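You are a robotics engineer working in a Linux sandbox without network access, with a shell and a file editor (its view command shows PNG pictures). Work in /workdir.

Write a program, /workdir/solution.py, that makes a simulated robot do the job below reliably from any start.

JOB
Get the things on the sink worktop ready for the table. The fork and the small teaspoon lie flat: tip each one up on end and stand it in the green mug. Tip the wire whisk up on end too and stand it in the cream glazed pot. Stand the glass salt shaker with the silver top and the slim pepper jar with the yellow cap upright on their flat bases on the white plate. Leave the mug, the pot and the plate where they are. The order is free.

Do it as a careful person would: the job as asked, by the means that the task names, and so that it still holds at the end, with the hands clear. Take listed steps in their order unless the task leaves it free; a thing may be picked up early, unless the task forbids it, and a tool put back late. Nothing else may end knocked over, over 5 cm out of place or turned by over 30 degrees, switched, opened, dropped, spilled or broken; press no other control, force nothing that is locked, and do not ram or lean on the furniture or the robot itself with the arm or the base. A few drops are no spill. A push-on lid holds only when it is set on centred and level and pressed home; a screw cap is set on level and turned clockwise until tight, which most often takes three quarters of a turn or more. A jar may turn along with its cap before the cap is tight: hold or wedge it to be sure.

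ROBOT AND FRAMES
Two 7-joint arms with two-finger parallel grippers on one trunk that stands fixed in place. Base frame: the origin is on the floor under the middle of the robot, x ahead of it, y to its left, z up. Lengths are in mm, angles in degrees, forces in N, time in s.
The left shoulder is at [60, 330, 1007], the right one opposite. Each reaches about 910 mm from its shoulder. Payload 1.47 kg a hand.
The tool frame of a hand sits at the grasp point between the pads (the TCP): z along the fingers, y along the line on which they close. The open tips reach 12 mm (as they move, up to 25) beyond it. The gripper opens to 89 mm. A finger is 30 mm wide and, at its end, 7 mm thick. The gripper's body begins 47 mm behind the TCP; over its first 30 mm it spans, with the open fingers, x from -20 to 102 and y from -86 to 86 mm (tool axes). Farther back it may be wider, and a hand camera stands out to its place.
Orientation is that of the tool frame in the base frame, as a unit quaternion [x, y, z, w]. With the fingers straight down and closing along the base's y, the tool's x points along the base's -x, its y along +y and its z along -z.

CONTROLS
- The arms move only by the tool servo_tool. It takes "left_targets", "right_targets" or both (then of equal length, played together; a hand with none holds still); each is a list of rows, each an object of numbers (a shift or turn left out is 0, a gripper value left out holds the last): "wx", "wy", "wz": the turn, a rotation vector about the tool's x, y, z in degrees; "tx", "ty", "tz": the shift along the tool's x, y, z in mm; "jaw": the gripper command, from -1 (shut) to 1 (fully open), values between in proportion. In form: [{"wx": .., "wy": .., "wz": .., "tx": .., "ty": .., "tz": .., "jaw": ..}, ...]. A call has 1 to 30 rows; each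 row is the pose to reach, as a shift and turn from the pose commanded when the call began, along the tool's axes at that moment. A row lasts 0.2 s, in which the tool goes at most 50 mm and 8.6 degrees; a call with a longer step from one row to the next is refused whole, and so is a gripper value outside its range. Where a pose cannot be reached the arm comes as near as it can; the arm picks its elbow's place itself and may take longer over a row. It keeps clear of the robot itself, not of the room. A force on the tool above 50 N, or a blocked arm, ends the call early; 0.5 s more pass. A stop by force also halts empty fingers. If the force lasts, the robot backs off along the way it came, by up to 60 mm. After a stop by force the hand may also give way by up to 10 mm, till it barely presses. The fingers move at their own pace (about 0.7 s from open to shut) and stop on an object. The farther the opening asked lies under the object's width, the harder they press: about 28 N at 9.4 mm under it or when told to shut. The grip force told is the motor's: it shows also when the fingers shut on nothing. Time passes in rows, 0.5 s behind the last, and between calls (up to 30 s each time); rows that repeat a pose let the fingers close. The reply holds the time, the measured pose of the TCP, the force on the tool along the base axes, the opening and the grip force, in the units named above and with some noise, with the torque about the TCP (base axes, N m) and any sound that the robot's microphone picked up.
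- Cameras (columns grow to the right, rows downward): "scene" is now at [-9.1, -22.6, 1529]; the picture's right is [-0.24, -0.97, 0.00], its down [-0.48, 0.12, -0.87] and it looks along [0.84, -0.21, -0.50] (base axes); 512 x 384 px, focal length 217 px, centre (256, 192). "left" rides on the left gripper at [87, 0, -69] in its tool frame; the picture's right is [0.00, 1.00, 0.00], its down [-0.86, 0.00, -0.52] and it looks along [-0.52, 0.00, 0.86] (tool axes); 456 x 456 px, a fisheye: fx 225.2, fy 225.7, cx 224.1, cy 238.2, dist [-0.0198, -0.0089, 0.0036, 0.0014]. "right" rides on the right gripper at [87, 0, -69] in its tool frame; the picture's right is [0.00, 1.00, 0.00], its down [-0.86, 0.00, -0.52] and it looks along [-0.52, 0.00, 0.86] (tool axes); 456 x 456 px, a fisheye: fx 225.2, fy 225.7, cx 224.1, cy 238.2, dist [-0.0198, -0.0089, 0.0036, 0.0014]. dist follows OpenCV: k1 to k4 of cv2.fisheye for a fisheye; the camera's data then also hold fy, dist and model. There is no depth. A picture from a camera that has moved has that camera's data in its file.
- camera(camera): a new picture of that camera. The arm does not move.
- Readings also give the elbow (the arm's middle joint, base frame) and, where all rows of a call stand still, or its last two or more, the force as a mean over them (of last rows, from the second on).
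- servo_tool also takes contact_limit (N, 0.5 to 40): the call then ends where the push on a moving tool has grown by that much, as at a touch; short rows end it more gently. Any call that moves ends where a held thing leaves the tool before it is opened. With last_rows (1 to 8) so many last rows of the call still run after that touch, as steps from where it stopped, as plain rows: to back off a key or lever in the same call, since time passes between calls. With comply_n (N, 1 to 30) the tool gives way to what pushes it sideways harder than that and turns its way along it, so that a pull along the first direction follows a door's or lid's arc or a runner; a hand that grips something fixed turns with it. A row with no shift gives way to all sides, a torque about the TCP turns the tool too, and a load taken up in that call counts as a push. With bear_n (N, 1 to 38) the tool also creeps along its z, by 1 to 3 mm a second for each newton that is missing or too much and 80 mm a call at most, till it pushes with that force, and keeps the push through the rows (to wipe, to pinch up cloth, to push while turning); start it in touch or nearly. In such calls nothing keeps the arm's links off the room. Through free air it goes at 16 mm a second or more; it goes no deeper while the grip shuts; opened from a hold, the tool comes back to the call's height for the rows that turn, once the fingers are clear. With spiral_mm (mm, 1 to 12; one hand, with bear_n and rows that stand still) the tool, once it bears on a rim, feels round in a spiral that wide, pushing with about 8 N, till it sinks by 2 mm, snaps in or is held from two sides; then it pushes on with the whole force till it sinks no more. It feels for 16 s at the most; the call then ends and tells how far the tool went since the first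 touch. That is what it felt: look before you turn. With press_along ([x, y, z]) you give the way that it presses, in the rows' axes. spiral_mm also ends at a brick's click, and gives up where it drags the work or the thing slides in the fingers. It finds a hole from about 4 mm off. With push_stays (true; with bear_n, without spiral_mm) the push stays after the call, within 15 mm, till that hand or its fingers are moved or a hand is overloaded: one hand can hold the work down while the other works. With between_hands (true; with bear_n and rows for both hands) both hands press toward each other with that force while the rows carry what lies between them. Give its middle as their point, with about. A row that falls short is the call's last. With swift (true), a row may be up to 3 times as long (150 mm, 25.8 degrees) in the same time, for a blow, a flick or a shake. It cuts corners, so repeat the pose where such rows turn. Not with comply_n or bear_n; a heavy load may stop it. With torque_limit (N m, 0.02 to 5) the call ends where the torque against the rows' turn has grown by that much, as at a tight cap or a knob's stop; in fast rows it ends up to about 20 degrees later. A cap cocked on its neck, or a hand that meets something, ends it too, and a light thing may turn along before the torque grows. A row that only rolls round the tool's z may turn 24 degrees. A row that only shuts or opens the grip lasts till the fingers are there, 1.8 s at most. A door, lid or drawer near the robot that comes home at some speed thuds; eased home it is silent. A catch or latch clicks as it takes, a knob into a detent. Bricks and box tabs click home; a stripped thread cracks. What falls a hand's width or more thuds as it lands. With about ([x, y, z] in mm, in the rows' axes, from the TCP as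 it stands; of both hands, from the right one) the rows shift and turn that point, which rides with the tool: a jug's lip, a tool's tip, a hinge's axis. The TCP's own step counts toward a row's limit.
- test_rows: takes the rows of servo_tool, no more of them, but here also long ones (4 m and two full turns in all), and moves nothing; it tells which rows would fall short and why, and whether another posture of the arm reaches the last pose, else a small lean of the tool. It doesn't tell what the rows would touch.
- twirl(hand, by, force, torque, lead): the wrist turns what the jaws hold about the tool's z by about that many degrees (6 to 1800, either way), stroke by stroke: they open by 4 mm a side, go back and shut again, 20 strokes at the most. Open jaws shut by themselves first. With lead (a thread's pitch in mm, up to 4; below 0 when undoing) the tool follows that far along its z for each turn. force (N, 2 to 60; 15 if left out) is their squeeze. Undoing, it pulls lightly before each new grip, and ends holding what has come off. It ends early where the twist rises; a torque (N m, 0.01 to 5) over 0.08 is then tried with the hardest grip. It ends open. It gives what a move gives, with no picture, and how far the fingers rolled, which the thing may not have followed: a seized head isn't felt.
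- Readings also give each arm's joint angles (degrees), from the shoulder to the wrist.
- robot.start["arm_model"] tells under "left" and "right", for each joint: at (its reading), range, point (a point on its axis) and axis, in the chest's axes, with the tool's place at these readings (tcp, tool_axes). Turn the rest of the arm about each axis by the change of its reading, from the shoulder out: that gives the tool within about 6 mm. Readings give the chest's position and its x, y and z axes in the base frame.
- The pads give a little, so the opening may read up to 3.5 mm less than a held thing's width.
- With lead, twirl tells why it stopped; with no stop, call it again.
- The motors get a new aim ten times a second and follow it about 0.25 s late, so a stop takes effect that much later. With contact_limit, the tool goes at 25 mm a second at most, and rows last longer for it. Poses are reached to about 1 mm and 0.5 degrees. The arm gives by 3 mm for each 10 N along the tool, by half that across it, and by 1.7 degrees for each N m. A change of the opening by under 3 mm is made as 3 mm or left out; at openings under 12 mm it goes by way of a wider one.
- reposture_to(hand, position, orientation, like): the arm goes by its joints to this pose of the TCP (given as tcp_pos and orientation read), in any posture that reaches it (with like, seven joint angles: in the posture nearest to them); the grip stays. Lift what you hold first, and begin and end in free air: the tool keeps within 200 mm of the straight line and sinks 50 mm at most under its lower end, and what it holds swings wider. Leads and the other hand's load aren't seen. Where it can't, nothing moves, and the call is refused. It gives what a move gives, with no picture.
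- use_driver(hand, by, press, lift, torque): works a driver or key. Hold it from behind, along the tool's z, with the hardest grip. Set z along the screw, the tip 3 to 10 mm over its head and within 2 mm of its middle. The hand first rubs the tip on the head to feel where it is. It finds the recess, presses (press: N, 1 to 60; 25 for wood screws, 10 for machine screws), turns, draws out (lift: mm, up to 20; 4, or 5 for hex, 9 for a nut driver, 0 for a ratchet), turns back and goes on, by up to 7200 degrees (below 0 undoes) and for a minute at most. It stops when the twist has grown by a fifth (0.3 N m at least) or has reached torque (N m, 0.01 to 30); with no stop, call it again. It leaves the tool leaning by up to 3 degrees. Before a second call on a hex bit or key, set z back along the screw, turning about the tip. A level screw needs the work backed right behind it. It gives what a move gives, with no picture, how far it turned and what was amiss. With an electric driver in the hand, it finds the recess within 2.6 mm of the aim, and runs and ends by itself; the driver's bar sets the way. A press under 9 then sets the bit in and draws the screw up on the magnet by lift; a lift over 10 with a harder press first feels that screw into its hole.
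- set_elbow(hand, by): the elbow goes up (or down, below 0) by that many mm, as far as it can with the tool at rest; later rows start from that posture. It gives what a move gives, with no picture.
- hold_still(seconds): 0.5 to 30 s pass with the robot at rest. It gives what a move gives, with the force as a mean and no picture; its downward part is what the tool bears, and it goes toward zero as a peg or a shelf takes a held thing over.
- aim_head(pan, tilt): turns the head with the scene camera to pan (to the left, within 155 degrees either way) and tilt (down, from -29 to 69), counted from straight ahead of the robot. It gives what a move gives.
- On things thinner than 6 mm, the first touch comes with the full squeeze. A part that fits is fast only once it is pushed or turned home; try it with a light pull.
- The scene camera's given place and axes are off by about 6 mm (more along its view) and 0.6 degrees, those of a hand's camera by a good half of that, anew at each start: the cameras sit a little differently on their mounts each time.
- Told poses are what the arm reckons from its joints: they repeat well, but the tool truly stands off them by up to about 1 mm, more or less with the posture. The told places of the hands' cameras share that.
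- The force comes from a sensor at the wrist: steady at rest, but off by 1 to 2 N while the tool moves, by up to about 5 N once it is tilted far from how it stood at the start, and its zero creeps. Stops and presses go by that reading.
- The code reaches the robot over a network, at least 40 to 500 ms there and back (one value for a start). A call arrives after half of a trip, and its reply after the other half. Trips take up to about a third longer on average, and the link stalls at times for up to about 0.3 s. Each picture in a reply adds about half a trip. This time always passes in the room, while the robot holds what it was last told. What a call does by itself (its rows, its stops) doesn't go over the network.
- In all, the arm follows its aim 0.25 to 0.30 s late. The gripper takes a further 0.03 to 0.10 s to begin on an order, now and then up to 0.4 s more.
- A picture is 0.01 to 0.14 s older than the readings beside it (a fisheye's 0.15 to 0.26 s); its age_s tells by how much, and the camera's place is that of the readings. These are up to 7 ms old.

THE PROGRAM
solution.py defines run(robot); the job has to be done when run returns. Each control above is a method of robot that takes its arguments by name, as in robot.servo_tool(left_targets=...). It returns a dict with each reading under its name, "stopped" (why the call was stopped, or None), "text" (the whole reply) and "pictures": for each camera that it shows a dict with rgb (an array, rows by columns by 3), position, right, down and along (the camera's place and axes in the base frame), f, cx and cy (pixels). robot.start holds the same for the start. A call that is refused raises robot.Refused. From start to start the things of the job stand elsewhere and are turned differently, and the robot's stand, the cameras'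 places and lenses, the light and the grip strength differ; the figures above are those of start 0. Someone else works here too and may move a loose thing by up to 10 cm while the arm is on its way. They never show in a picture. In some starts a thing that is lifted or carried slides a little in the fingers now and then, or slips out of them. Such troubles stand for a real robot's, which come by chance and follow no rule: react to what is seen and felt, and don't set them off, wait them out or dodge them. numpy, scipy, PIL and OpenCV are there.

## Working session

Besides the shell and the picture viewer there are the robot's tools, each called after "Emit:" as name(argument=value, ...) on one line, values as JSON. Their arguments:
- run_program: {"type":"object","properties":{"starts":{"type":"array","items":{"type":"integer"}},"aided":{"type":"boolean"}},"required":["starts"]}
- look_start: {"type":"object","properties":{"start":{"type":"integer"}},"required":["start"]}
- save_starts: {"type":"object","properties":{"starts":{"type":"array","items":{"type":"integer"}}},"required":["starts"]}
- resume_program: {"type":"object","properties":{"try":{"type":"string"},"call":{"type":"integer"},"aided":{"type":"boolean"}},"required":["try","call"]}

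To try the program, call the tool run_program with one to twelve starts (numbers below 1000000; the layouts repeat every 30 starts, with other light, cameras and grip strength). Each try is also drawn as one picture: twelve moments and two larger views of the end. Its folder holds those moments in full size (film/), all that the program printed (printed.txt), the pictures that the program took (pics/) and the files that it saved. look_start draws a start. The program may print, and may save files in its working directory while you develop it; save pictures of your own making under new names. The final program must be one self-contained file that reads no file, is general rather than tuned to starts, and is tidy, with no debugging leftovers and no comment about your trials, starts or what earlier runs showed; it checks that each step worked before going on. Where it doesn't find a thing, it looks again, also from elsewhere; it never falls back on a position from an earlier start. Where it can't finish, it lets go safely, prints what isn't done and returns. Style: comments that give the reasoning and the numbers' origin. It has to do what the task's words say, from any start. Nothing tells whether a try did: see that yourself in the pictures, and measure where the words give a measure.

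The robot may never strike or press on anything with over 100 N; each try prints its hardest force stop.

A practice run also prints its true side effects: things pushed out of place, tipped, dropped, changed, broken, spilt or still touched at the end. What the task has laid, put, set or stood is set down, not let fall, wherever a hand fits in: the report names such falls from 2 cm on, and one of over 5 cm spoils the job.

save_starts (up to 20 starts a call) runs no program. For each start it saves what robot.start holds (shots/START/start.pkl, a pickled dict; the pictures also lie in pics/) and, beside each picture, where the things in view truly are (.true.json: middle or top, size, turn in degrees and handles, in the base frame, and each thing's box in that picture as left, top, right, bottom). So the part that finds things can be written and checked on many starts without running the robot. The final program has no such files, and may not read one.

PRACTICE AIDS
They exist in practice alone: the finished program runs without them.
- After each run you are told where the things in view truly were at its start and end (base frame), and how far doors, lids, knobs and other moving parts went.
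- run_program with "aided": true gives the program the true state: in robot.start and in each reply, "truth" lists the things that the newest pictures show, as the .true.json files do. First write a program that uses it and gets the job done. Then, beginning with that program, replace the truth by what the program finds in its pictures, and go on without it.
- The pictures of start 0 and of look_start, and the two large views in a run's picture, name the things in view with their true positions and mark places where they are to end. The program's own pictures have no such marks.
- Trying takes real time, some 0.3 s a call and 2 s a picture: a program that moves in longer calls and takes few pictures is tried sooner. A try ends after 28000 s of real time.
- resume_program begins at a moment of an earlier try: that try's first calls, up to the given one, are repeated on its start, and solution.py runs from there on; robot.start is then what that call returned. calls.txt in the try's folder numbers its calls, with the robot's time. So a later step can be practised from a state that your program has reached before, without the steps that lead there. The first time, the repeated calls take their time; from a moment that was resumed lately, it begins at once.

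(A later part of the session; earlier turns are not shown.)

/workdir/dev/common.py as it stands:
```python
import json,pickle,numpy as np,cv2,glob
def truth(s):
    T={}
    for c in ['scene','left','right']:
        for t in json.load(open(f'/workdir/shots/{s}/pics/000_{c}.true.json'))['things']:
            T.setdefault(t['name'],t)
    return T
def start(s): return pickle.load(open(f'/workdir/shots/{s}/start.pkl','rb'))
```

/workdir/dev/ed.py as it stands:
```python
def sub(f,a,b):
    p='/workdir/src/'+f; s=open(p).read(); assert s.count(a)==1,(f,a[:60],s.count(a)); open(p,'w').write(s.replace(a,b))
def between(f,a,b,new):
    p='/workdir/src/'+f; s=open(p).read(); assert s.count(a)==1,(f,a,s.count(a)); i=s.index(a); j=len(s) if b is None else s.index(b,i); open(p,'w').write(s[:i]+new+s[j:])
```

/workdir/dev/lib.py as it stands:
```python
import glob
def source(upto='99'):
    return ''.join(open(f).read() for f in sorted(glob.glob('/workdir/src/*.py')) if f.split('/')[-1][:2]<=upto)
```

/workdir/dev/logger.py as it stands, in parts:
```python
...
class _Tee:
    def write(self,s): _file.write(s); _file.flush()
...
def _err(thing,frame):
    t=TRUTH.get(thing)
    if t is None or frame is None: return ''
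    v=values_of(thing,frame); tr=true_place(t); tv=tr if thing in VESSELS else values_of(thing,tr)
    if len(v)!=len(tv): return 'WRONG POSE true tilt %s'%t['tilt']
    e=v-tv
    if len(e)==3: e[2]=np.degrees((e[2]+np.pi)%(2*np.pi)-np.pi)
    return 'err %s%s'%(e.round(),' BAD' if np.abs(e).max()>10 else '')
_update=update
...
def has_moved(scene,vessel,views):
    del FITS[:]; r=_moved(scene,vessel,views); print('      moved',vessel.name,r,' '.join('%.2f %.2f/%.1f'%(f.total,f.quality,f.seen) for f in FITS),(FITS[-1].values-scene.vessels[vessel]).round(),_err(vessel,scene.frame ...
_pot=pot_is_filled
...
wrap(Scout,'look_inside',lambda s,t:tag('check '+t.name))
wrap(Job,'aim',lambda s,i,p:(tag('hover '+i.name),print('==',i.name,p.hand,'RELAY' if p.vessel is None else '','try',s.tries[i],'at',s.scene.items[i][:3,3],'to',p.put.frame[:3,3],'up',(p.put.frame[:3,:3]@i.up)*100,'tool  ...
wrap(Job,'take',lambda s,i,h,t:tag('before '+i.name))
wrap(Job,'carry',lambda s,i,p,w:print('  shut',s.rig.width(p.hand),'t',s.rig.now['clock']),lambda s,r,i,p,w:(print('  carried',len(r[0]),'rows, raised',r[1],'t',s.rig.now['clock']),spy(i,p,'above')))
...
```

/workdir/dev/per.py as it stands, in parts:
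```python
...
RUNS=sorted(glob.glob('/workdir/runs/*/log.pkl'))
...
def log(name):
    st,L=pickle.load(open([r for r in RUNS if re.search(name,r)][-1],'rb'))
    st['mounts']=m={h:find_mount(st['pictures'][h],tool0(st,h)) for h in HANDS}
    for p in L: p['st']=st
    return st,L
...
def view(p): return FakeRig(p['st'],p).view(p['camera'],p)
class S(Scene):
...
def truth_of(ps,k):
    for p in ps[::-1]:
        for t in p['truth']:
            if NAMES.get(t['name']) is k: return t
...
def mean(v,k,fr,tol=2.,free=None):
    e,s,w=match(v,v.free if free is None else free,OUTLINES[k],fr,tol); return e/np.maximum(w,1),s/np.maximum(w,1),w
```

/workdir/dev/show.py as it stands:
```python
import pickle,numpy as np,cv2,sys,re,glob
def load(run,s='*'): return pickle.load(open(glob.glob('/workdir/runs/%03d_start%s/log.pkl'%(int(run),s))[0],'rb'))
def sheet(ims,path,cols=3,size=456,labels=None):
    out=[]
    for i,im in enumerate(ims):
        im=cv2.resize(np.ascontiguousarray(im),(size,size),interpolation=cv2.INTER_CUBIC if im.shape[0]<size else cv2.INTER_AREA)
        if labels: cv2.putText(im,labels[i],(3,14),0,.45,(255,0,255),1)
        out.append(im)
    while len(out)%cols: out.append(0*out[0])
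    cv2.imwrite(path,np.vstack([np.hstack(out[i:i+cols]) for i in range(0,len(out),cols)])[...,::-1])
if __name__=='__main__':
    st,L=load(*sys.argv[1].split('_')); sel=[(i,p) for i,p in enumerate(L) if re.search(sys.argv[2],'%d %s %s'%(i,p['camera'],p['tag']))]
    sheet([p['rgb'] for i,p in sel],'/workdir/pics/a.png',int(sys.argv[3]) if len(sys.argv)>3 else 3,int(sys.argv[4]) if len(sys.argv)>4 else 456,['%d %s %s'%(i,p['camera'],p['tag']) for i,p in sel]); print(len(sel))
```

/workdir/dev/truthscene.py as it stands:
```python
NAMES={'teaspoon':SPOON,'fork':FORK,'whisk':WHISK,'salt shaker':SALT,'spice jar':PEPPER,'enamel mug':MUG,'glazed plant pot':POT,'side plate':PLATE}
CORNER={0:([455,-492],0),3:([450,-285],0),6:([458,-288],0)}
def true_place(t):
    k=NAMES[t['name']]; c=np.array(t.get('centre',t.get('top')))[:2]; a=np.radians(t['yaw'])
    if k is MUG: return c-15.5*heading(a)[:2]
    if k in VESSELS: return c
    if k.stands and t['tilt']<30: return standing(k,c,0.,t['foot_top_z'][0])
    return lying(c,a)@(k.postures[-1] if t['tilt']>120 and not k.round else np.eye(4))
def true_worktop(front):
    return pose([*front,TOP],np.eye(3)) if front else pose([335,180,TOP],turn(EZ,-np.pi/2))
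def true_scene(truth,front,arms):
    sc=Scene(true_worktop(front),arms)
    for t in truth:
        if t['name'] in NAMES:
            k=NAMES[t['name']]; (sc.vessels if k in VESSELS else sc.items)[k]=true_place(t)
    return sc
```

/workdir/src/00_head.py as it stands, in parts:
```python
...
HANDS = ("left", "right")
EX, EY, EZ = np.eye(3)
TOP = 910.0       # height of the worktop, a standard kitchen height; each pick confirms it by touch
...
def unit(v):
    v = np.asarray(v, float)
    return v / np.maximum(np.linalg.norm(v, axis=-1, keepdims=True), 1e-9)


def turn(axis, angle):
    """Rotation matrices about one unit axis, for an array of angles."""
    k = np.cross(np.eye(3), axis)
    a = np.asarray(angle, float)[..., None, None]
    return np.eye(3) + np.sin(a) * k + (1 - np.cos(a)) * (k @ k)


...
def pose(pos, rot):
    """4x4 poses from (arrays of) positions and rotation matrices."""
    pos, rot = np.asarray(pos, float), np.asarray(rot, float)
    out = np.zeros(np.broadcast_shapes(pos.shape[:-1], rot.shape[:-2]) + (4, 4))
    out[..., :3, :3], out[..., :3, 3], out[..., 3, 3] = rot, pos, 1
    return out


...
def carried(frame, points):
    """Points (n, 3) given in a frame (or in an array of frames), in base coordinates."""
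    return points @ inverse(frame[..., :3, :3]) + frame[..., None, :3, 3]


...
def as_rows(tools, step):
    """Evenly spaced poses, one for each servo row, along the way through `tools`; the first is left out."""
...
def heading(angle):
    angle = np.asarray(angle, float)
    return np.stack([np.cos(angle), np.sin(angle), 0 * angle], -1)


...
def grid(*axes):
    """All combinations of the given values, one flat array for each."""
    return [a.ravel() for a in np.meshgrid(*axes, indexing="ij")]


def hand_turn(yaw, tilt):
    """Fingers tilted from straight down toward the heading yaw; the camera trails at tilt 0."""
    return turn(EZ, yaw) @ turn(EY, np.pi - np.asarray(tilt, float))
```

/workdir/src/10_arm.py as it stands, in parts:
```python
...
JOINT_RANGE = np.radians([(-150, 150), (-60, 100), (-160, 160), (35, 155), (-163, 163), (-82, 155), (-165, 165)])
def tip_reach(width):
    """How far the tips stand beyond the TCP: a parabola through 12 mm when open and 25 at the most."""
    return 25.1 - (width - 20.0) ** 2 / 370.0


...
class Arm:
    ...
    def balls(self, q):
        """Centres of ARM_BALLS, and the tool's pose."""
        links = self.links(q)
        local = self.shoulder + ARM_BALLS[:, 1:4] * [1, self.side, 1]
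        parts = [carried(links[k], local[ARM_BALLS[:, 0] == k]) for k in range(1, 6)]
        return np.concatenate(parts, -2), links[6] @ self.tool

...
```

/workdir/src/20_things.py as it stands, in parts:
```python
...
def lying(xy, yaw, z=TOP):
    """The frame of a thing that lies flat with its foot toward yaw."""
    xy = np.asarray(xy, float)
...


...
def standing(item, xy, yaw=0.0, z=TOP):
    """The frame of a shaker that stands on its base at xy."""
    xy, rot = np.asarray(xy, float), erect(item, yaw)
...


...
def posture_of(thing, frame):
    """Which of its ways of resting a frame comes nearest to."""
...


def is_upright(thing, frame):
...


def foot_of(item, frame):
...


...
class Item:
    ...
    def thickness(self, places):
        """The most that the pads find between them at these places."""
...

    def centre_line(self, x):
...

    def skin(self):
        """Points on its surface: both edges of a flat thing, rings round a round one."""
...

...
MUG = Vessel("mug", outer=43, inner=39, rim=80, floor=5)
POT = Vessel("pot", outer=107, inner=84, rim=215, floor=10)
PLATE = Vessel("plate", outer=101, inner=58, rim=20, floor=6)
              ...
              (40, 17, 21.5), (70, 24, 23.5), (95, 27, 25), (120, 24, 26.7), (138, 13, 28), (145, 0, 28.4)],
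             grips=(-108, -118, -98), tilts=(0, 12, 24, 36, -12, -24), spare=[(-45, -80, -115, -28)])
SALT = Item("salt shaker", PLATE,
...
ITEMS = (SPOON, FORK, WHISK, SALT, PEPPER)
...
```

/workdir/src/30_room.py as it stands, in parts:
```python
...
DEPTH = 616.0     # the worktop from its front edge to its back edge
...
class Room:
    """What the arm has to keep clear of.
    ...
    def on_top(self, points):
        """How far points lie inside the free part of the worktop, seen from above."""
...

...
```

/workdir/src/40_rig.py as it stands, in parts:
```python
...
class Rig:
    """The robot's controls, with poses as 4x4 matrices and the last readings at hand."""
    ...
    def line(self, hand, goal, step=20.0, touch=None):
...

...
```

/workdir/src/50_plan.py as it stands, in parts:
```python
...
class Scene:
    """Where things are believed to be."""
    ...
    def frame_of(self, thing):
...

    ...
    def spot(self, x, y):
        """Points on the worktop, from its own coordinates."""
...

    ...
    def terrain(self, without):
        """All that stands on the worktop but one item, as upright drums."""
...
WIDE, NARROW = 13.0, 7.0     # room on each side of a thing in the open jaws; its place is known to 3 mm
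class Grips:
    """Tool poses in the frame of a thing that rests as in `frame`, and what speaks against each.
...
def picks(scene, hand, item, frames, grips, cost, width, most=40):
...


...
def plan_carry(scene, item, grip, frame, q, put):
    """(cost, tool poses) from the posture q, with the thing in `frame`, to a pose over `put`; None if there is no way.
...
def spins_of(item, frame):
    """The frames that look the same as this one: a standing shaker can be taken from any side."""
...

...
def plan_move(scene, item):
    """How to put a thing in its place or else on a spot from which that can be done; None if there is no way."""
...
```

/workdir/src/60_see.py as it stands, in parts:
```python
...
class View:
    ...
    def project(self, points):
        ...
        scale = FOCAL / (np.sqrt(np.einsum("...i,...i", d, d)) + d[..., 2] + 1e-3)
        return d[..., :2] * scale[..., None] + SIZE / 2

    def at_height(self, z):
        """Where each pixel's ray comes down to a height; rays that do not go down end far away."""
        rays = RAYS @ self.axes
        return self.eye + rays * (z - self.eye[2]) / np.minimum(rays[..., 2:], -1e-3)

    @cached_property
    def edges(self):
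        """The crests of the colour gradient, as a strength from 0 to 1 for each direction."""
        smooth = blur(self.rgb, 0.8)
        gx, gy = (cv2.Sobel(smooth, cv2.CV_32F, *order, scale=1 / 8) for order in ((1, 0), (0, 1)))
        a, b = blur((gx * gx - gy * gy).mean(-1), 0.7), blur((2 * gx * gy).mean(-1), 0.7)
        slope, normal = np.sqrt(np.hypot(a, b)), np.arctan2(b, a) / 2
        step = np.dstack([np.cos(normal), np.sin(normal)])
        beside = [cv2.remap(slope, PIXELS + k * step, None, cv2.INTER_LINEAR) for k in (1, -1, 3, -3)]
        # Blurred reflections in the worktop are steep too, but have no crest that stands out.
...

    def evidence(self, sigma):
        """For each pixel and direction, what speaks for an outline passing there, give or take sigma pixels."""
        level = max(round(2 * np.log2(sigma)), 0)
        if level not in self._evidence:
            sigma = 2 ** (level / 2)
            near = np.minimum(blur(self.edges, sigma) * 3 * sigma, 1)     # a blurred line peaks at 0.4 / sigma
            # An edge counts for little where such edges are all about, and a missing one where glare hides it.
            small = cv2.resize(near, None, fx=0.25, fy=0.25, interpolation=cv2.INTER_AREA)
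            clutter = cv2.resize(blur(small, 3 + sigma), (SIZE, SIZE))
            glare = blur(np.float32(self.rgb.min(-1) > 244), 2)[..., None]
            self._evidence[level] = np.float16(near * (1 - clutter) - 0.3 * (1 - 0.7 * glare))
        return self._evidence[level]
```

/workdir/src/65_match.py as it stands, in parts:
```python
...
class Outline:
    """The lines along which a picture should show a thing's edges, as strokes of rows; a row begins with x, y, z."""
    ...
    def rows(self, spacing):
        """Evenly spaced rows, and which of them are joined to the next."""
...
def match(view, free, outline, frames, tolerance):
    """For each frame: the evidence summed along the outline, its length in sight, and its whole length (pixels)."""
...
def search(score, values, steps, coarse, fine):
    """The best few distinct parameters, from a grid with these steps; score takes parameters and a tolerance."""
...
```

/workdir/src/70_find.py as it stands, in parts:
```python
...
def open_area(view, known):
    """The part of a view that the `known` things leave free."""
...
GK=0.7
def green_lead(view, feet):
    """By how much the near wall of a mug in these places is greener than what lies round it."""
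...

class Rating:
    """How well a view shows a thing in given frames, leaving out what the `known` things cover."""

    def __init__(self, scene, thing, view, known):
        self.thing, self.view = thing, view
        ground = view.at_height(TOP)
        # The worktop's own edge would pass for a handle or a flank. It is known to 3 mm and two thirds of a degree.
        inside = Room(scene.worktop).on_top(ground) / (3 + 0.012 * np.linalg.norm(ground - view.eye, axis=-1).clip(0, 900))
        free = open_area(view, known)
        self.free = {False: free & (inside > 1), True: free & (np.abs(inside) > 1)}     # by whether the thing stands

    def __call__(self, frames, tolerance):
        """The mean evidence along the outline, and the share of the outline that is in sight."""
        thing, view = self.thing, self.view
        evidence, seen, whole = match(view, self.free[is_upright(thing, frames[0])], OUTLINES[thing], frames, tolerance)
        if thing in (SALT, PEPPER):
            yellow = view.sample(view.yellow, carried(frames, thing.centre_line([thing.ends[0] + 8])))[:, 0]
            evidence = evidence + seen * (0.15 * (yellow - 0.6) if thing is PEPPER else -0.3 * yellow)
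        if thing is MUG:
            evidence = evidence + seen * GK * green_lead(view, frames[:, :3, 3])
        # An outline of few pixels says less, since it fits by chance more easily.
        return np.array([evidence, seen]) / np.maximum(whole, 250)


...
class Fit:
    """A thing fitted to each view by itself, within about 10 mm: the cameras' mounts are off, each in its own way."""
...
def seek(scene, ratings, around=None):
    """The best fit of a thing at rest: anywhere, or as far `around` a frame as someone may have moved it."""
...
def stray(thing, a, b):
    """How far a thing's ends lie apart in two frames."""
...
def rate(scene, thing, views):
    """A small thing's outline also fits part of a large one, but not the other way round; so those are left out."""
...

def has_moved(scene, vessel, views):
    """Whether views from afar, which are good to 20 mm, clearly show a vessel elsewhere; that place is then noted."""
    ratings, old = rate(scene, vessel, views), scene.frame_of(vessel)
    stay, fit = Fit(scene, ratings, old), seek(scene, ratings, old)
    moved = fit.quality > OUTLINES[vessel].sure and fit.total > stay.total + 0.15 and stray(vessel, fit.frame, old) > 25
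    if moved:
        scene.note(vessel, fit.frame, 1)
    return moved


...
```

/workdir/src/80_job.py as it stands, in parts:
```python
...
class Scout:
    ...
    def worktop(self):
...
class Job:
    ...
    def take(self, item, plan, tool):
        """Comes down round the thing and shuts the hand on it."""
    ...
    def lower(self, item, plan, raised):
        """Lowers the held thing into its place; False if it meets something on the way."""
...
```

```bash
cd /workdir/dev; python3 - <<'E'
from ed import *
f='70_find.py'
between(f,'GK=0.7','class Rating:','')
sub(f,'''        if thing is MUG:
            evidence = evidence + seen * GK * green_lead(view, frames[:, :3, 3])
''','')
between('60_see.py','''    @cached_property
    def green''','    def evidence(self','')
between(f,'def has_moved','    if moved:','''def has_moved(scene, vessel, views):
    """Whether views from afar, which are good to 25 mm, clearly show a vessel elsewhere; that place is then noted."""
    ratings, old = rate(scene, vessel, views), scene.frame_of(vessel)
    stay, fit = Fit(scene, ratings, old), seek(scene, ratings, old)
    # So few pixels make a poor fit, but where the vessel no longer stands the fit is poorer by 0.05 to 0.3.
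    moved = fit.total > max(1.5 * stay.total, stay.total + 0.04, 0) and stray(vessel, fit.frame, old) > 28
''')
E
sed -i 's/(FITS\[-1\].values-scene.vessels\[vessel\])/(FITS[-1].frame[:2,3]-scene.vessels[vessel])/; s/lambda s,i,h,t:tag/lambda s,i,p,t:tag/' logger.py
python3 - <<'E'
s=open('/workdir/dev/logger.py').read()
s=s.replace("    return 'err %s%s'%(e.round(),","    over=thing in ITEMS and posture_of(thing,frame) is not posture_of(thing,tr)\n    return 'FLIPPED '*over+'err %s%s'%(e.round(),")
s=s.replace("'try',s.tries[i],","'try',s.tries[i],'open %.0f'%p.grips.opening,")
open('/workdir/dev/logger.py','w').write(s)
E
cat > t_drop.py <<'E'
from common import *; import lib,time,sys,pickle; exec(lib.source('79')); exec(open('truthscene.py').read())
np.set_printoptions(precision=0,suppress=True,linewidth=170)
class R0:
    def __init__(s,d): s.start=d
def landing(sc,it,fr,rng):
    terr=sc.terrain(it); mid=it.balls[:,:3].mean(0); c=carried(fr,mid[None])[0]; foot=foot_of(it,fr); up=fr[:3,:3]@it.up
    h=max(carried(fr,it.skin())[:,2].min()-TOP,0); yaw=np.arctan2(-up[1],-up[0]); L=np.linalg.norm(c-foot)
    for _ in range(30):
        if it.stands:
            if rng.random()<np.exp(-h/25) and up[2]>.9: out=standing(it,c[:2]+rng.normal(size=2)*8)
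            else: out=lying(c[:2]+rng.normal(size=2)*(45+.5*h),rng.uniform(0,7))
        else:
            y=yaw+rng.normal()*(0.2+1.2*up[2]**2); xy=foot[:2]-heading(y)[:2]*L+rng.normal(size=2)*(15+.2*h)
            out=lying(xy,y)@it.postures[-1 if rng.random()<.4 else 0]
        p=carried(out,it.balls[:,:3]); d=np.array([(*xy,{MUG:41,POT:80,PLATE:85}[v]) for v,xy in sc.vessels.items()]+[(*foot_of(o,f)[:2],20) for o,f in sc.items.items() if o.stands and o is not it])
        if (np.linalg.norm(p[:,None,:2]-d[:,:2],axis=-1)-d[:,2]-it.balls[:,3:]).min()>0: return out
    return None
def pickable(sc,it,fr):
    for n,(spare,play) in enumerate([(it.spare[0],WIDE)]+[(s,NARROW) for s in it.spare]):
        g=Grips(it,fr,play,spare)
        for hand in HANDS:
            if any(v.posture is not None for some in picks(sc,hand,it,spins_of(it,fr),g.poses,g.cost,g.opening) for v in some[:12]): return n
    return -1
if __name__=='__main__':
  bad=[]
  for s in map(int,sys.argv[2:]):
    d=start(s); rig=Rig(R0(d)); sc=true_scene(truth(s).values(),CORNER.get(s,[None])[0],rig.arms); out=[]; rng=np.random.default_rng(s)
    for it in ITEMS:
      res=''
      for n in range(3):
        p=plan_move(sc,it)
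        if p is None: res+=' NONE'; del sc.items[it]; break
        c,tools=plan_carry(sc,it,p.grip,p.take.frame,p.take.posture,p.put); rows=as_rows([p.take.tool,*tools],25)@np.linalg.inv(p.grip)
        for k in np.linspace(2,len(rows)-3,8 if not it.stands else 4).astype(int):
            fr=landing(sc,it,rows[k],rng)
            if fr is None: res+='?'; continue
            if Room(sc.worktop).on_top(carried(fr,it.balls[:,:3]).mean(0))<0: res+='O'; continue
            sc.items[it]=fr; r=pickable(sc,it,fr); res+='X.ns'[r+1]
            if r<0: bad.append((s,it.name,{k.name:v for k,v in sc.items.items()},[k.name for k in sc.placed]))
        sc.items[it]=p.put.frame; res+=' '
        if p.vessel: sc.placed.add(it); break
      out.append(it.name[:2]+' '+res)
    print(s,'| '.join(out),flush=True)
  pickle.dump(bad,open('bad%s.pkl'%sys.argv[1],'wb'))
E
export OMP_NUM_THREADS=1; time (python3 t_drop.py 0 $(seq 0 2 29) > o0 2>&1 & python3 t_drop.py 1 $(seq 1 2 29) > o1 2>&1; wait); sort -n o0 o1
```

```text
0 te n....... | fo ...s.ssO | wh .....X.. | sa .X.X | pe .... 
1 te ......O. | fo .....ssO | wh ........ | sa ...X | pe .... 
2 te .s...... | fo ......XX | wh .....XX. | sa .... | pe O.O. 
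3 te ........ | fo .....ss. | wh ...n...O | sa .XXX | pe .n.. 
4 te .n.....s | fo .....ssX | wh ......nX | sa .... | pe .... 
5 te ......X. | fo .....OX. | wh ........ | sa ..XX | pe ..X. 
6 te n....... | fo ........ | wh ....X... | sa ...X | pe ...X 
7 te .......X | fo .....s.X | wh ........ | sa ...X | pe .... 
8 te XX..n.X. | fo ......sO | wh ...??X.. | sa X..X | pe ...O 
9 te ..X.Xss. | fo ..Xs.ss. | wh ....XX.X | sa ...X | pe .... 
10 te ..X....s | fo ......OO | wh .......O | sa ...O | pe ...X 
11 te ......sO | fo X....... | wh .......O | sa .... | pe ...X 
12 te .......X | fo ......sX | wh ......XX | sa .... | pe .... 
13 te OO...OXX | fo .X....sX | wh .....n.. .....X.X | sa ..X. | pe .... 
14 te ......X. | fo ......sO | wh .....X.X | sa .... | pe ..XX 
15 te .....s.s | fo ......s. | wh ......X. | sa .... | pe ..O. 
16 te .....sn. | fo ......sX | wh ........ ...X.XXO | sa n... | pe .... 
17 te .X...X.. | fo s...snsX | wh ........ .....X.. | sa ..XX | pe .... 
18 te ..X...XX | fo .......X | wh ......O. | sa .... | pe O... 
19 te ......n. | fo .....s.O | wh .......X | sa .... | pe .... 
20 te .....X.X | fo X.....sX | wh ........ .....XX. | sa ...n | pe .... 
21 te .X...sXX | fo ......sO | wh ...n.X.. | sa ..X. | pe .... 
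22 te ........ | fo .....X.O | wh .......O | sa .... | pe .... 
23 te ....ssXO | fo ....sO.s | wh ....X..O | sa ...X | pe .X.X 
24 te ......X. | fo .......X | wh ....XX.X | sa .... | pe ..O. 
25 te ......nO | fo ......X. | wh ........ | sa .X.n | pe .... 
26 te ........ .......X | fo .......X | wh .......O | sa ..XX | pe .... 
27 te ......X. | fo ......s. | wh ........ .....XXO | sa .... | pe .... 
28 te ..X....X | fo .....XX. | wh .......X | sa ..X. | pe X... 
29 te ........ | fo ....ss.. | wh ......X. | sa .... | pe ..OO 
real	3m12.277s
user	6m14.150s
sys	0m4.605s
```

```bash
cd /workdir/dev; cat > v_bad.py <<'E'
from t_drop import *
from show import sheet
bad=pickle.load(open('bad0.pkl','rb'))+pickle.load(open('bad1.pkl','rb')); byname={i.name:i for i in ITEMS}; ims=[];lab=[]
for s,name,items,placed in bad:
    if not re.search(sys.argv[1],name): continue
    d=start(s); rig=Rig(R0(d)); tr=truth(s).values(); sc=true_scene(tr,CORNER.get(s,[None])[0],rig.arms)
    im=np.full((220,220,3),255,'u1'); k=220/900; P=lambda p:(int(110-(p[1]+100)*k),int(220-(p[0]-280)*k))
    cv2.polylines(im,[np.int32([P(p) for p in sc.spot([0,DEPTH,DEPTH,0],[0,0,620,620])])],True,(0,0,0))
    for v,xy in sc.vessels.items(): cv2.circle(im,P(xy),int(v.outer*k),(0,150,0))
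    for a in rig.arms.values(): cv2.circle(im,P(a.shoulder),int(820*k),(200,200,255))
    for n,fr in items.items():
        it=byname[n]
        for b,r in zip(carried(fr,it.balls[:,:3]),it.balls[:,3]): cv2.circle(im,P(b),max(int(r*k),1),(255,0,0) if n==name else (120,120,120),-1)
    ims.append(im); lab.append('%d %s'%(s,name[:2]))
sheet(ims[:54],'/workdir/pics/a.png',9,220,lab[:54]); print(len(ims))
E
sed -i '1a import re' v_bad.py; python3 v_bad.py 'tea|fork'
```

```text
49
```

View /workdir/pics/a.png

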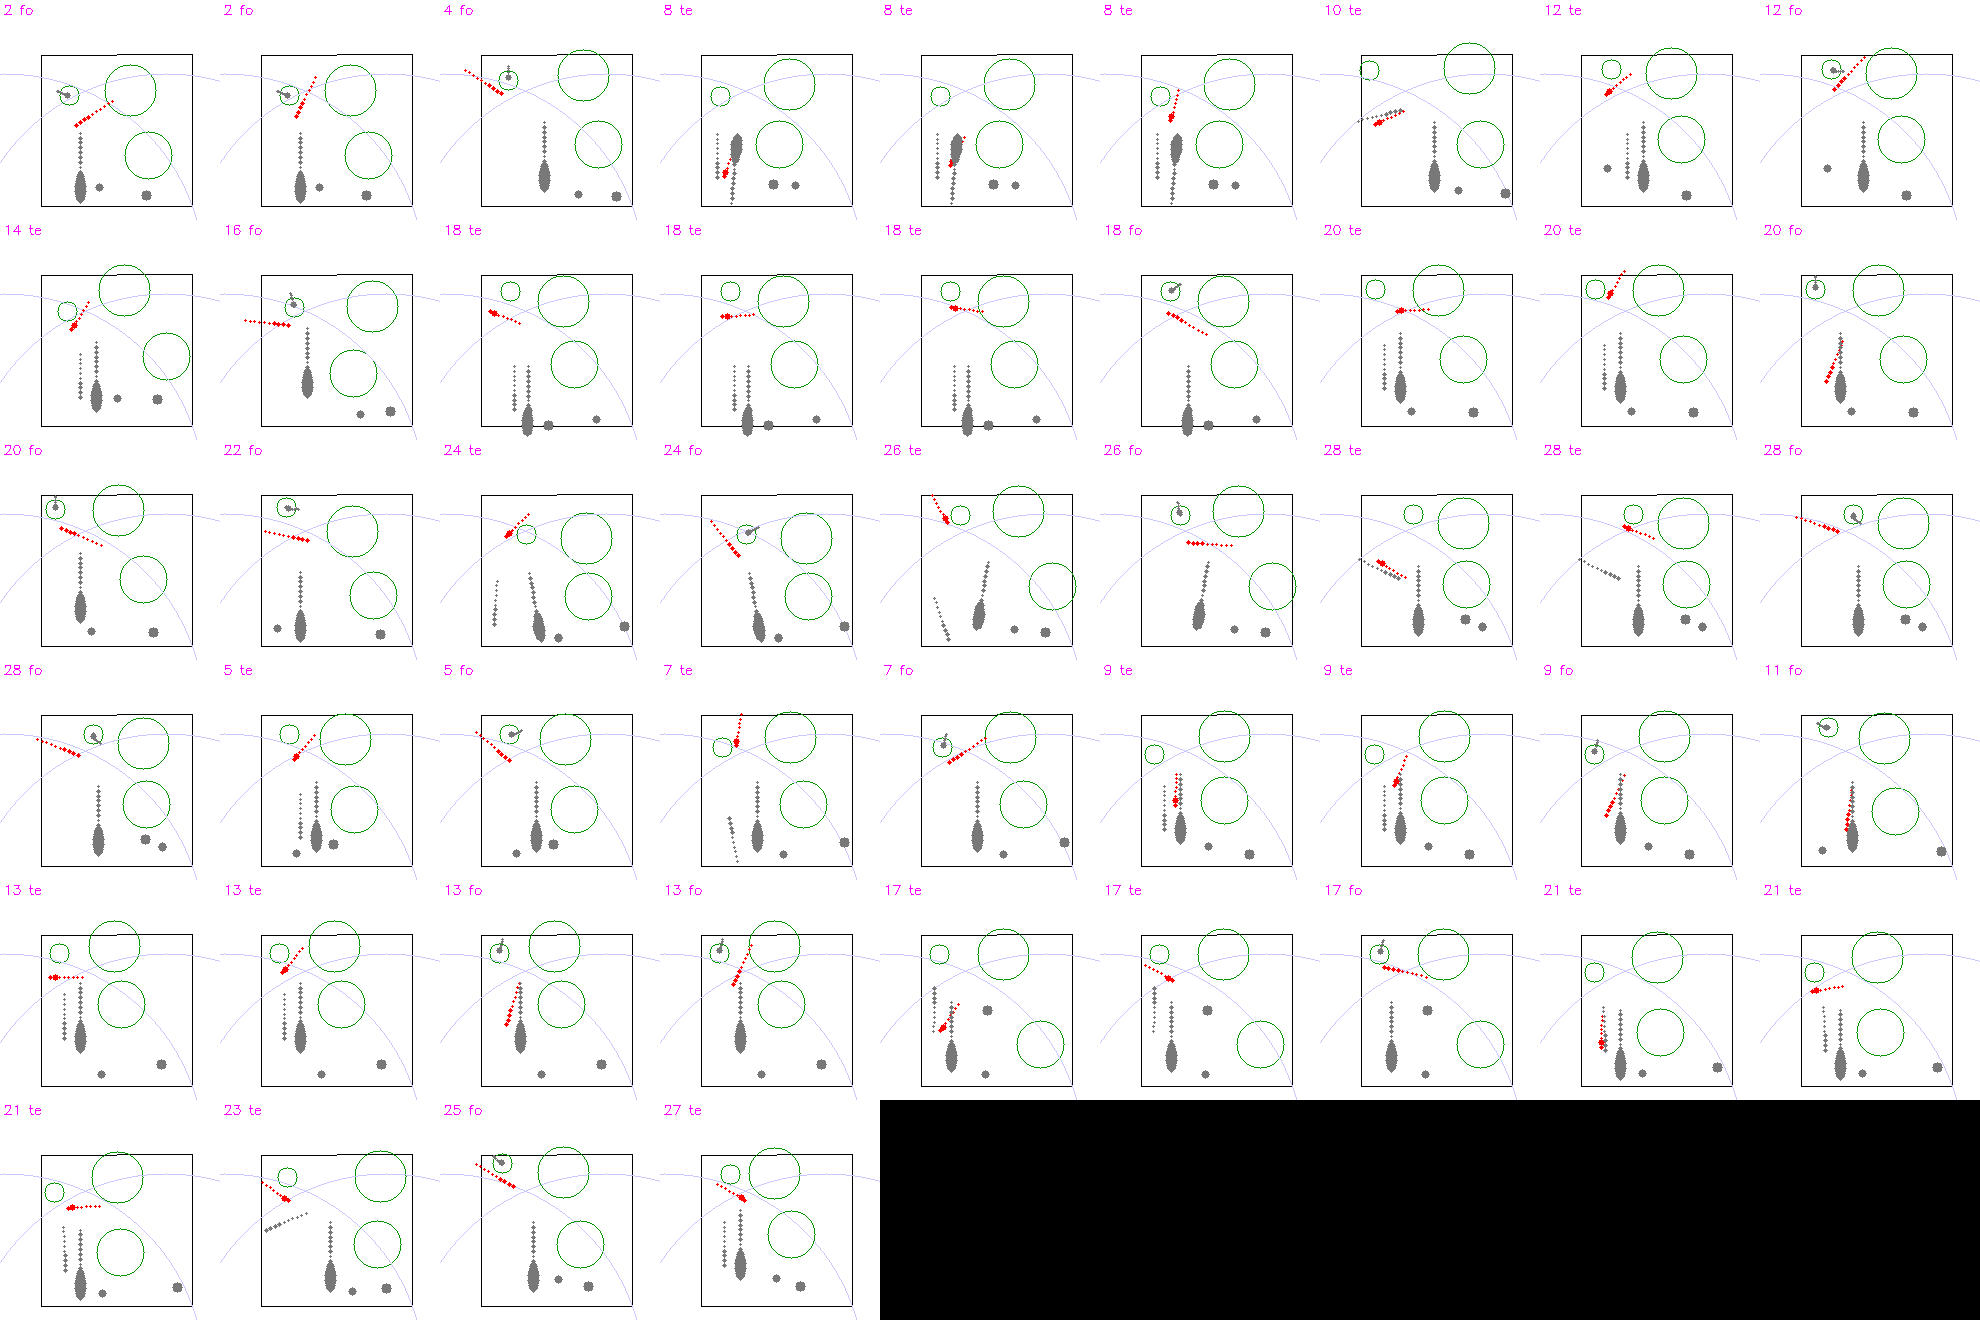

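```bash
cd /workdir/dev; python3 - <<'E'
from ed import *
between('50_plan.py','class Grips:','def leaning_places','''class Grips:
    """Tool poses in the frame of a thing that rests as in `frame`, and what speaks against each.

    With `spare` places, they are grips that serve only to move it on the worktop.
    """

    def __init__(self, item, frame, play, spare=None):
        posture, places = posture_of(item, frame), np.array(spare or item.grips, float)
        self.thick = item.thickness(places)
        self.opening = self.thick + 2 * play
        self.release = self.thick + 2 * (NARROW if item.stands else play)     # on the plate the other shaker is near
        if is_upright(item, frame):
            tilt, x = grid(np.radians([0, 20, 35, 50, -20, -35, -50, -65]), item.grips)
            rot = hand_turn(0.0, tilt)
            tip = carried(posture, item.centre_line(x)) + 14 * rot[:, :, 2]     # the pads' middle lies 14 mm behind
            cost, usable = 0.5 * np.abs(tilt) + 0.2 * (tilt < 0), np.full(len(x), True)
        else:
            tilts, leans = (range(-60, 61, 12), range(-30, 31, 10)) if spare else (item.tilts, [0])
            tilt, lean, flip, rank = grid(np.radians(tilts), np.radians(leans), [0, 1], np.arange(len(places)))
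            rot = turn(EX, lean) @ hand_turn(0.0, tilt) @ turn(EZ, np.pi * flip)
            # A thin handle is pinched with the tips' lowest corner on the worktop, a thick one about its axis.
            centre = carried(posture, item.centre_line(places[rank]))
            lowest = np.abs(rot[:, 2, :2]) @ [15, self.opening / 2 + 7] + 3 * item.round
            beyond = np.minimum((lowest - centre[:, 2]) / rot[:, 2, 2], 12 if item.round else np.inf)
            tip = centre + beyond[:, None] * rot[:, :, 2]
            # Leaning sideways gains reach, but holds only a part that lies high enough for the upper finger.
            usable = (lean == 0) | (beyond + 10 * np.abs(np.tan(tilt)) > 2 + self.thick / 2 * np.abs(np.sin(lean)) * (not item.round))
            # Tilted pads hold less of a handle; with the camera over the handle's end the hand can come lower.
            cost = 0.4 * (tilt / np.abs(tilt).max()) ** 2 + 0.4 * flip * (not spare) + 0.2 * rank + 3 * np.abs(lean)
        self.poses = (np.linalg.inv(posture) @ pose(tip - rot[:, :, 2] * tip_reach(self.thick), rot))[usable]
        self.cost = cost[usable]


''')
E
cat > t_bad.py <<'E'
from t_drop import *
bad=pickle.load(open('bad0.pkl','rb'))+pickle.load(open('bad1.pkl','rb')); byname={i.name:i for i in ITEMS}; out={}
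for s,name,items,placed in bad:
    d=start(s); rig=Rig(R0(d)); sc=true_scene(truth(s).values(),CORNER.get(s,[None])[0],rig.arms); it=byname[name]
    sc.items={byname[n]:f for n,f in items.items()}; sc.placed={byname[n] for n in placed}
    r=pickable(sc,it,sc.items[it]); c='X.ns'[r+1]
    if r<0:
        sc.items={k:f for k,f in sc.items.items() if k in sc.placed or k is it}
        if pickable(sc,it,sc.items[it])>=0: c='L'
    out.setdefault(name,[]).append('%d%s'%(s,c))
for k,v in out.items(): print(k,sum(x[-1]=='X' for x in v),'of',len(v),' '.join(v))
E
python3 t_bad.py; python3 v_bad.py 'wh|sa|pe'
```

```text
whisk 16 of 32 0. 2X 2X 4. 6X 8X 12X 12. 14. 14. 16. 16X 16. 20. 20. 24n 24n 24X 28n 9X 9X 9X 13X 13X 15X 17L 19X 21X 23X 27. 27. 29.
salt shaker 5 of 22 0. 0. 6X 8n 8n 26. 26L 28X 1n 3n 3L 3X 5. 5. 7X 9. 13. 17. 17. 21. 23X 25.
fork 9 of 21 2. 2X 4X 12X 16. 18n 20s 20n 22n 24X 26s 28X 28X 5s 7X 9s 11L 13n 13. 17X 25X
pepper jar 0 of 9 6. 10. 14. 14. 28. 5. 11. 23. 23.
teaspoon 13 of 28 8L 8L 8L 10. 12X 14X 18. 18s 18X 20X 20X 24X 26X 28L 28X 5X 7X 9. 9. 13n 13X 17L 17L 21. 21. 21. 23X 27X
63
```

View /workdir/pics/a.png

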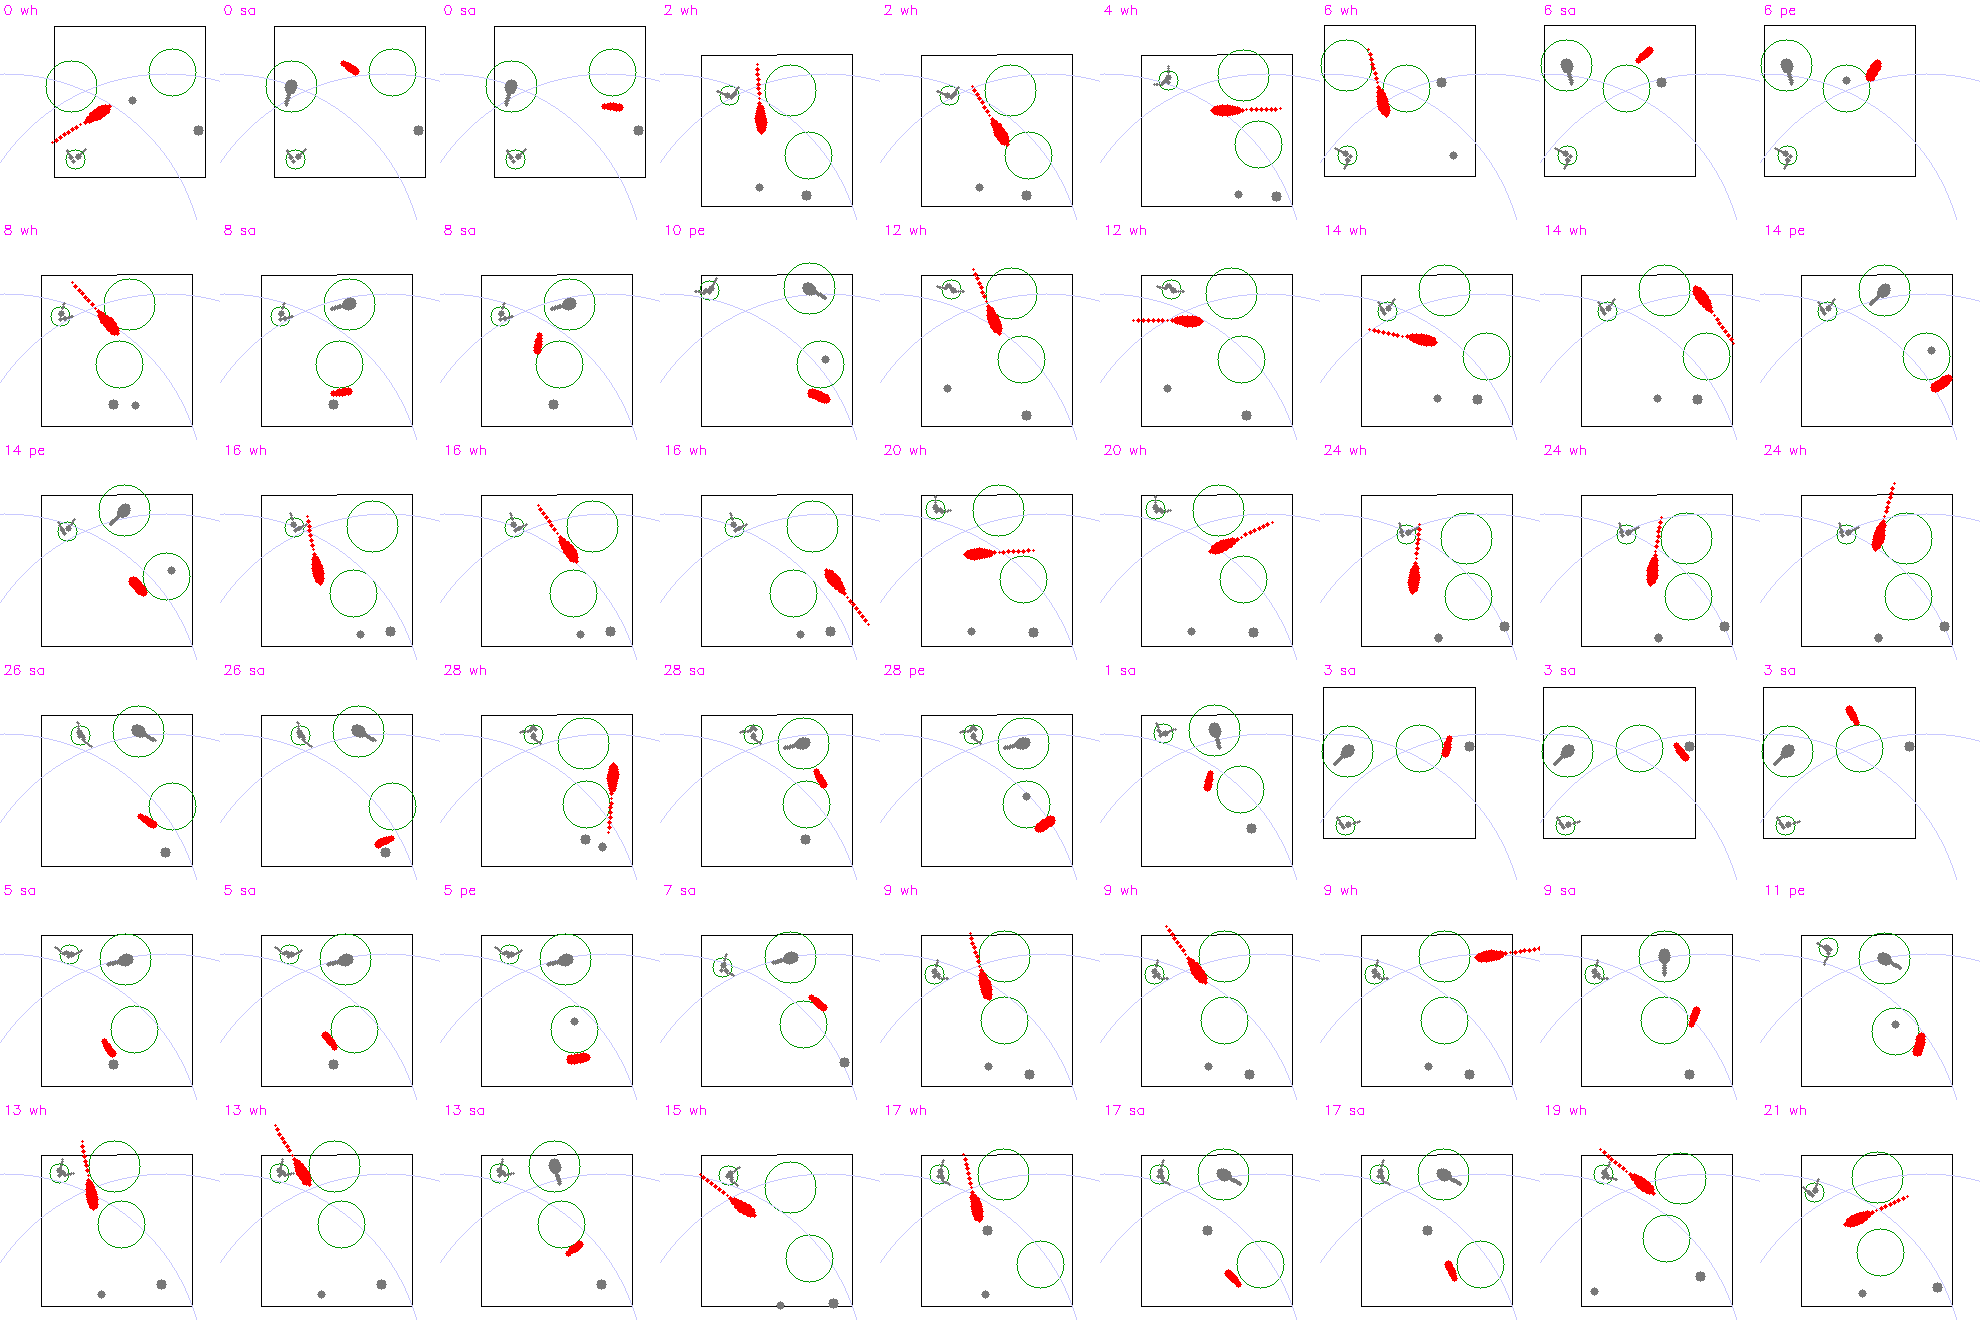

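```bash
cd /workdir/dev; python3 - <<'E'
from ed import *
sub('20_things.py','spare=[(-45, -80, -115, -28)]','spare=[(-45, -80, -115, -28), (95,)]')
s=open('t_bad.py').read()
s=s.replace("for s,name","""import t_drop
def drums(self,without=()):
    d=[(*xy,v.outer,v.rim) for v,xy in self.vessels.items() if v not in without]
    return d
if 'h' in sys.argv[1]: Scene.drums=drums
if 'j' in sys.argv[1]: JOINT_RANGE[3,0]=np.radians(28)
if 'w' in sys.argv[1]: t_drop.WRIST_BENT=-np.pi
if 'p' in sys.argv[1]: POT.outer=95
if 'o' in sys.argv[1]: t_drop.HOVER=40
for s,name""",1)
open('t_bad.py','w').write(s)
E
export OMP_NUM_THREADS=1; for v in - h j w p o hjwpo; do echo "$v: $(python3 t_bad.py $v | awk '{for(i=1;i<=NF;i++) if($i=="of") printf "%s %s  ",$1,$(i-1)}')"; done
```

```text
-: whisk 7  salt 5  fork 9  pepper 0  teaspoon 13  
h: whisk 7  salt 5  fork 6  pepper 0  teaspoon 5  
j: whisk 7  salt 5  fork 9  pepper 0  teaspoon 13  
w: whisk 7  salt 5  fork 9  pepper 0  teaspoon 13  
p: whisk 6  salt 5  fork 9  pepper 0  teaspoon 13  
o: whisk 7  salt 4  fork 9  pepper 0  teaspoon 13  
hjwpo: whisk 6  salt 4  fork 5  pepper 0  teaspoon 3  
```

```bash
cd /workdir/dev; cat > t_handle.py <<'E'
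from per import *
acc=[];data=[]
for r in RUNS:
    if not re.search('02[23]_',r): continue
    st,L=log(r)
    for i,p in enumerate(L):
        if re.match('close mug|check (fork|teaspoon)',p['tag']):
            t=truth_of([p],MUG)
            if t is None: continue
            v=view(p); c=np.r_[true_place(t),TOP]; h=heading(np.radians(t['yaw'])); d=unit(v.eye-c)
            data.append((r[-11:-8],i,c,np.radians(t['yaw'])))
            if abs(d@np.cross(h,EZ))>.4:
                rr,zz=np.meshgrid(np.arange(20,95,.25),np.arange(95,-5,-.25))
                uv=v.project(c+rr[...,None]*h+zz[...,None]*EZ); acc.append(cv2.remap(np.clip(v.rgb,0,255).astype('u1'),np.float32(uv),None,cv2.INTER_CUBIC))
pickle.dump(data,open('mugs.pkl','wb')); print(len(acc),len(data))
m=np.mean(acc,0); m=np.uint8(np.clip((m-m.mean())*2.5+128,0,255))
for x in range(20,95,10): cv2.line(m,((x-20)*4,390),((x-20)*4,400),(255,0,0))
for z in range(0,95,10): cv2.line(m,(290,(95-z)*4),(300,(95-z)*4),(255,0,0))
cv2.imwrite('/workdir/pics/a.png',np.hstack([m]+acc[::len(acc)//5][:5])[...,::-1])
E
python3 t_handle.py
```

```text
44 133
```

View /workdir/pics/a.png

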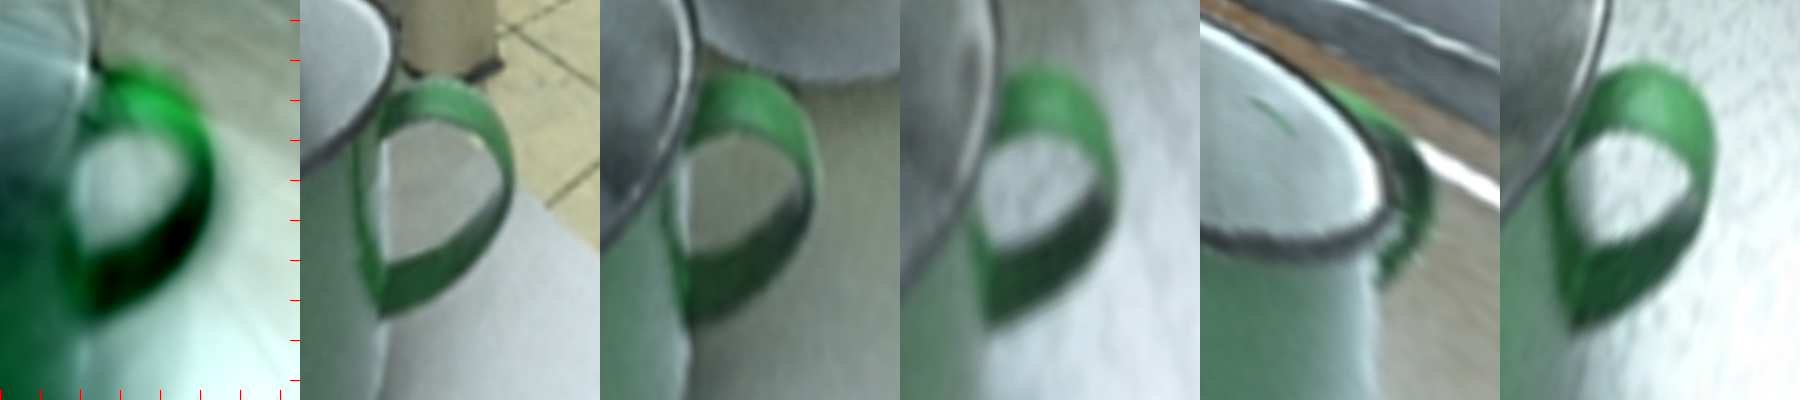

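```bash
cd /workdir/dev; cat > t_handle2.py <<'E'
from per import *
loop=np.array([(44,0,66),(55,0,70),(67,0,64),(72,0,50),(66,0,35),(55,0,27),(43,0,22)],float)
H=Outline([loop+5.5*EY,loop-5.5*EY],np.array([55.,0,50]),30)
logs={}; out=[]
for name,i,c,yaw in pickle.load(open('mugs.pkl','rb')):
    if name not in logs: logs={name:log('02[23]_start'+name)[1]}
    v=view(logs[name][i]); sc=S(pose([0,-500,TOP],np.eye(3))); sc.worktop=pose([400,-300,TOP],np.eye(3))
    fr=lying(c[:2]+[-2,1],0.); a=np.radians(np.arange(0,360,3))
    e,s,w=match(v,open_area(v,{MUG:fr}),H,lying(np.tile(fr[:2,3],(120,1)),a),2.5); q=e/w; k=q.argmax()
    out.append((int(name),q[k],abs(np.degrees((a[k]-yaw+np.pi)%(2*np.pi)-np.pi))))
o=np.array(out); good=o[:,2]<15
print(good.mean(),np.percentile(o[good,1],[5,25,50,75]),np.sort(o[~good,1])[-12:],np.percentile(o[good,2],[50,95]))
for n in np.unique(o[:,0]): print(int(n),o[o[:,0]==n,1][:6]*np.where(good[o[:,0]==n][:6],1,-1))
E
python3 t_handle2.py
```

```text
0.7669172932330827 [0.   0.03 0.14 0.23] [0.   0.   0.   0.   0.   0.   0.   0.01 0.01 0.01 0.01 0.02] [2.  6.9]
307 [ 0.18 -0.    0.21 -0.    0.34 -0.  ]
308 [0.23 0.17 0.05 0.22 0.28 0.05]
311 [ 0.17  0.25 -0.    0.38  0.08  0.19]
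312 [ 0.09 -0.    0.    0.13  0.19  0.19]
313 [ 0.19  0.3   0.2   0.32 -0.    0.15]
314 [ 0.1  -0.01  0.03  0.3   0.32  0.26]
315 [0.16 0.29 0.07 0.24 0.14 0.36]
316 [ 0.03  0.    0.   -0.01 -0.    0.01]
317 [ 0.01  0.01 -0.   -0.    0.01  0.01]
318 [0.19 0.1  0.2  0.09 0.37 0.27]
319 [0.23 0.28 0.04 0.13 0.05 0.22]
320 [0.22 0.28 0.24 0.06 0.06 0.29]
321 [ 0.03 -0.    0.01  0.01 -0.    0.01]
322 [ 0.02  0.   -0.   -0.02  0.   -0.01]
```

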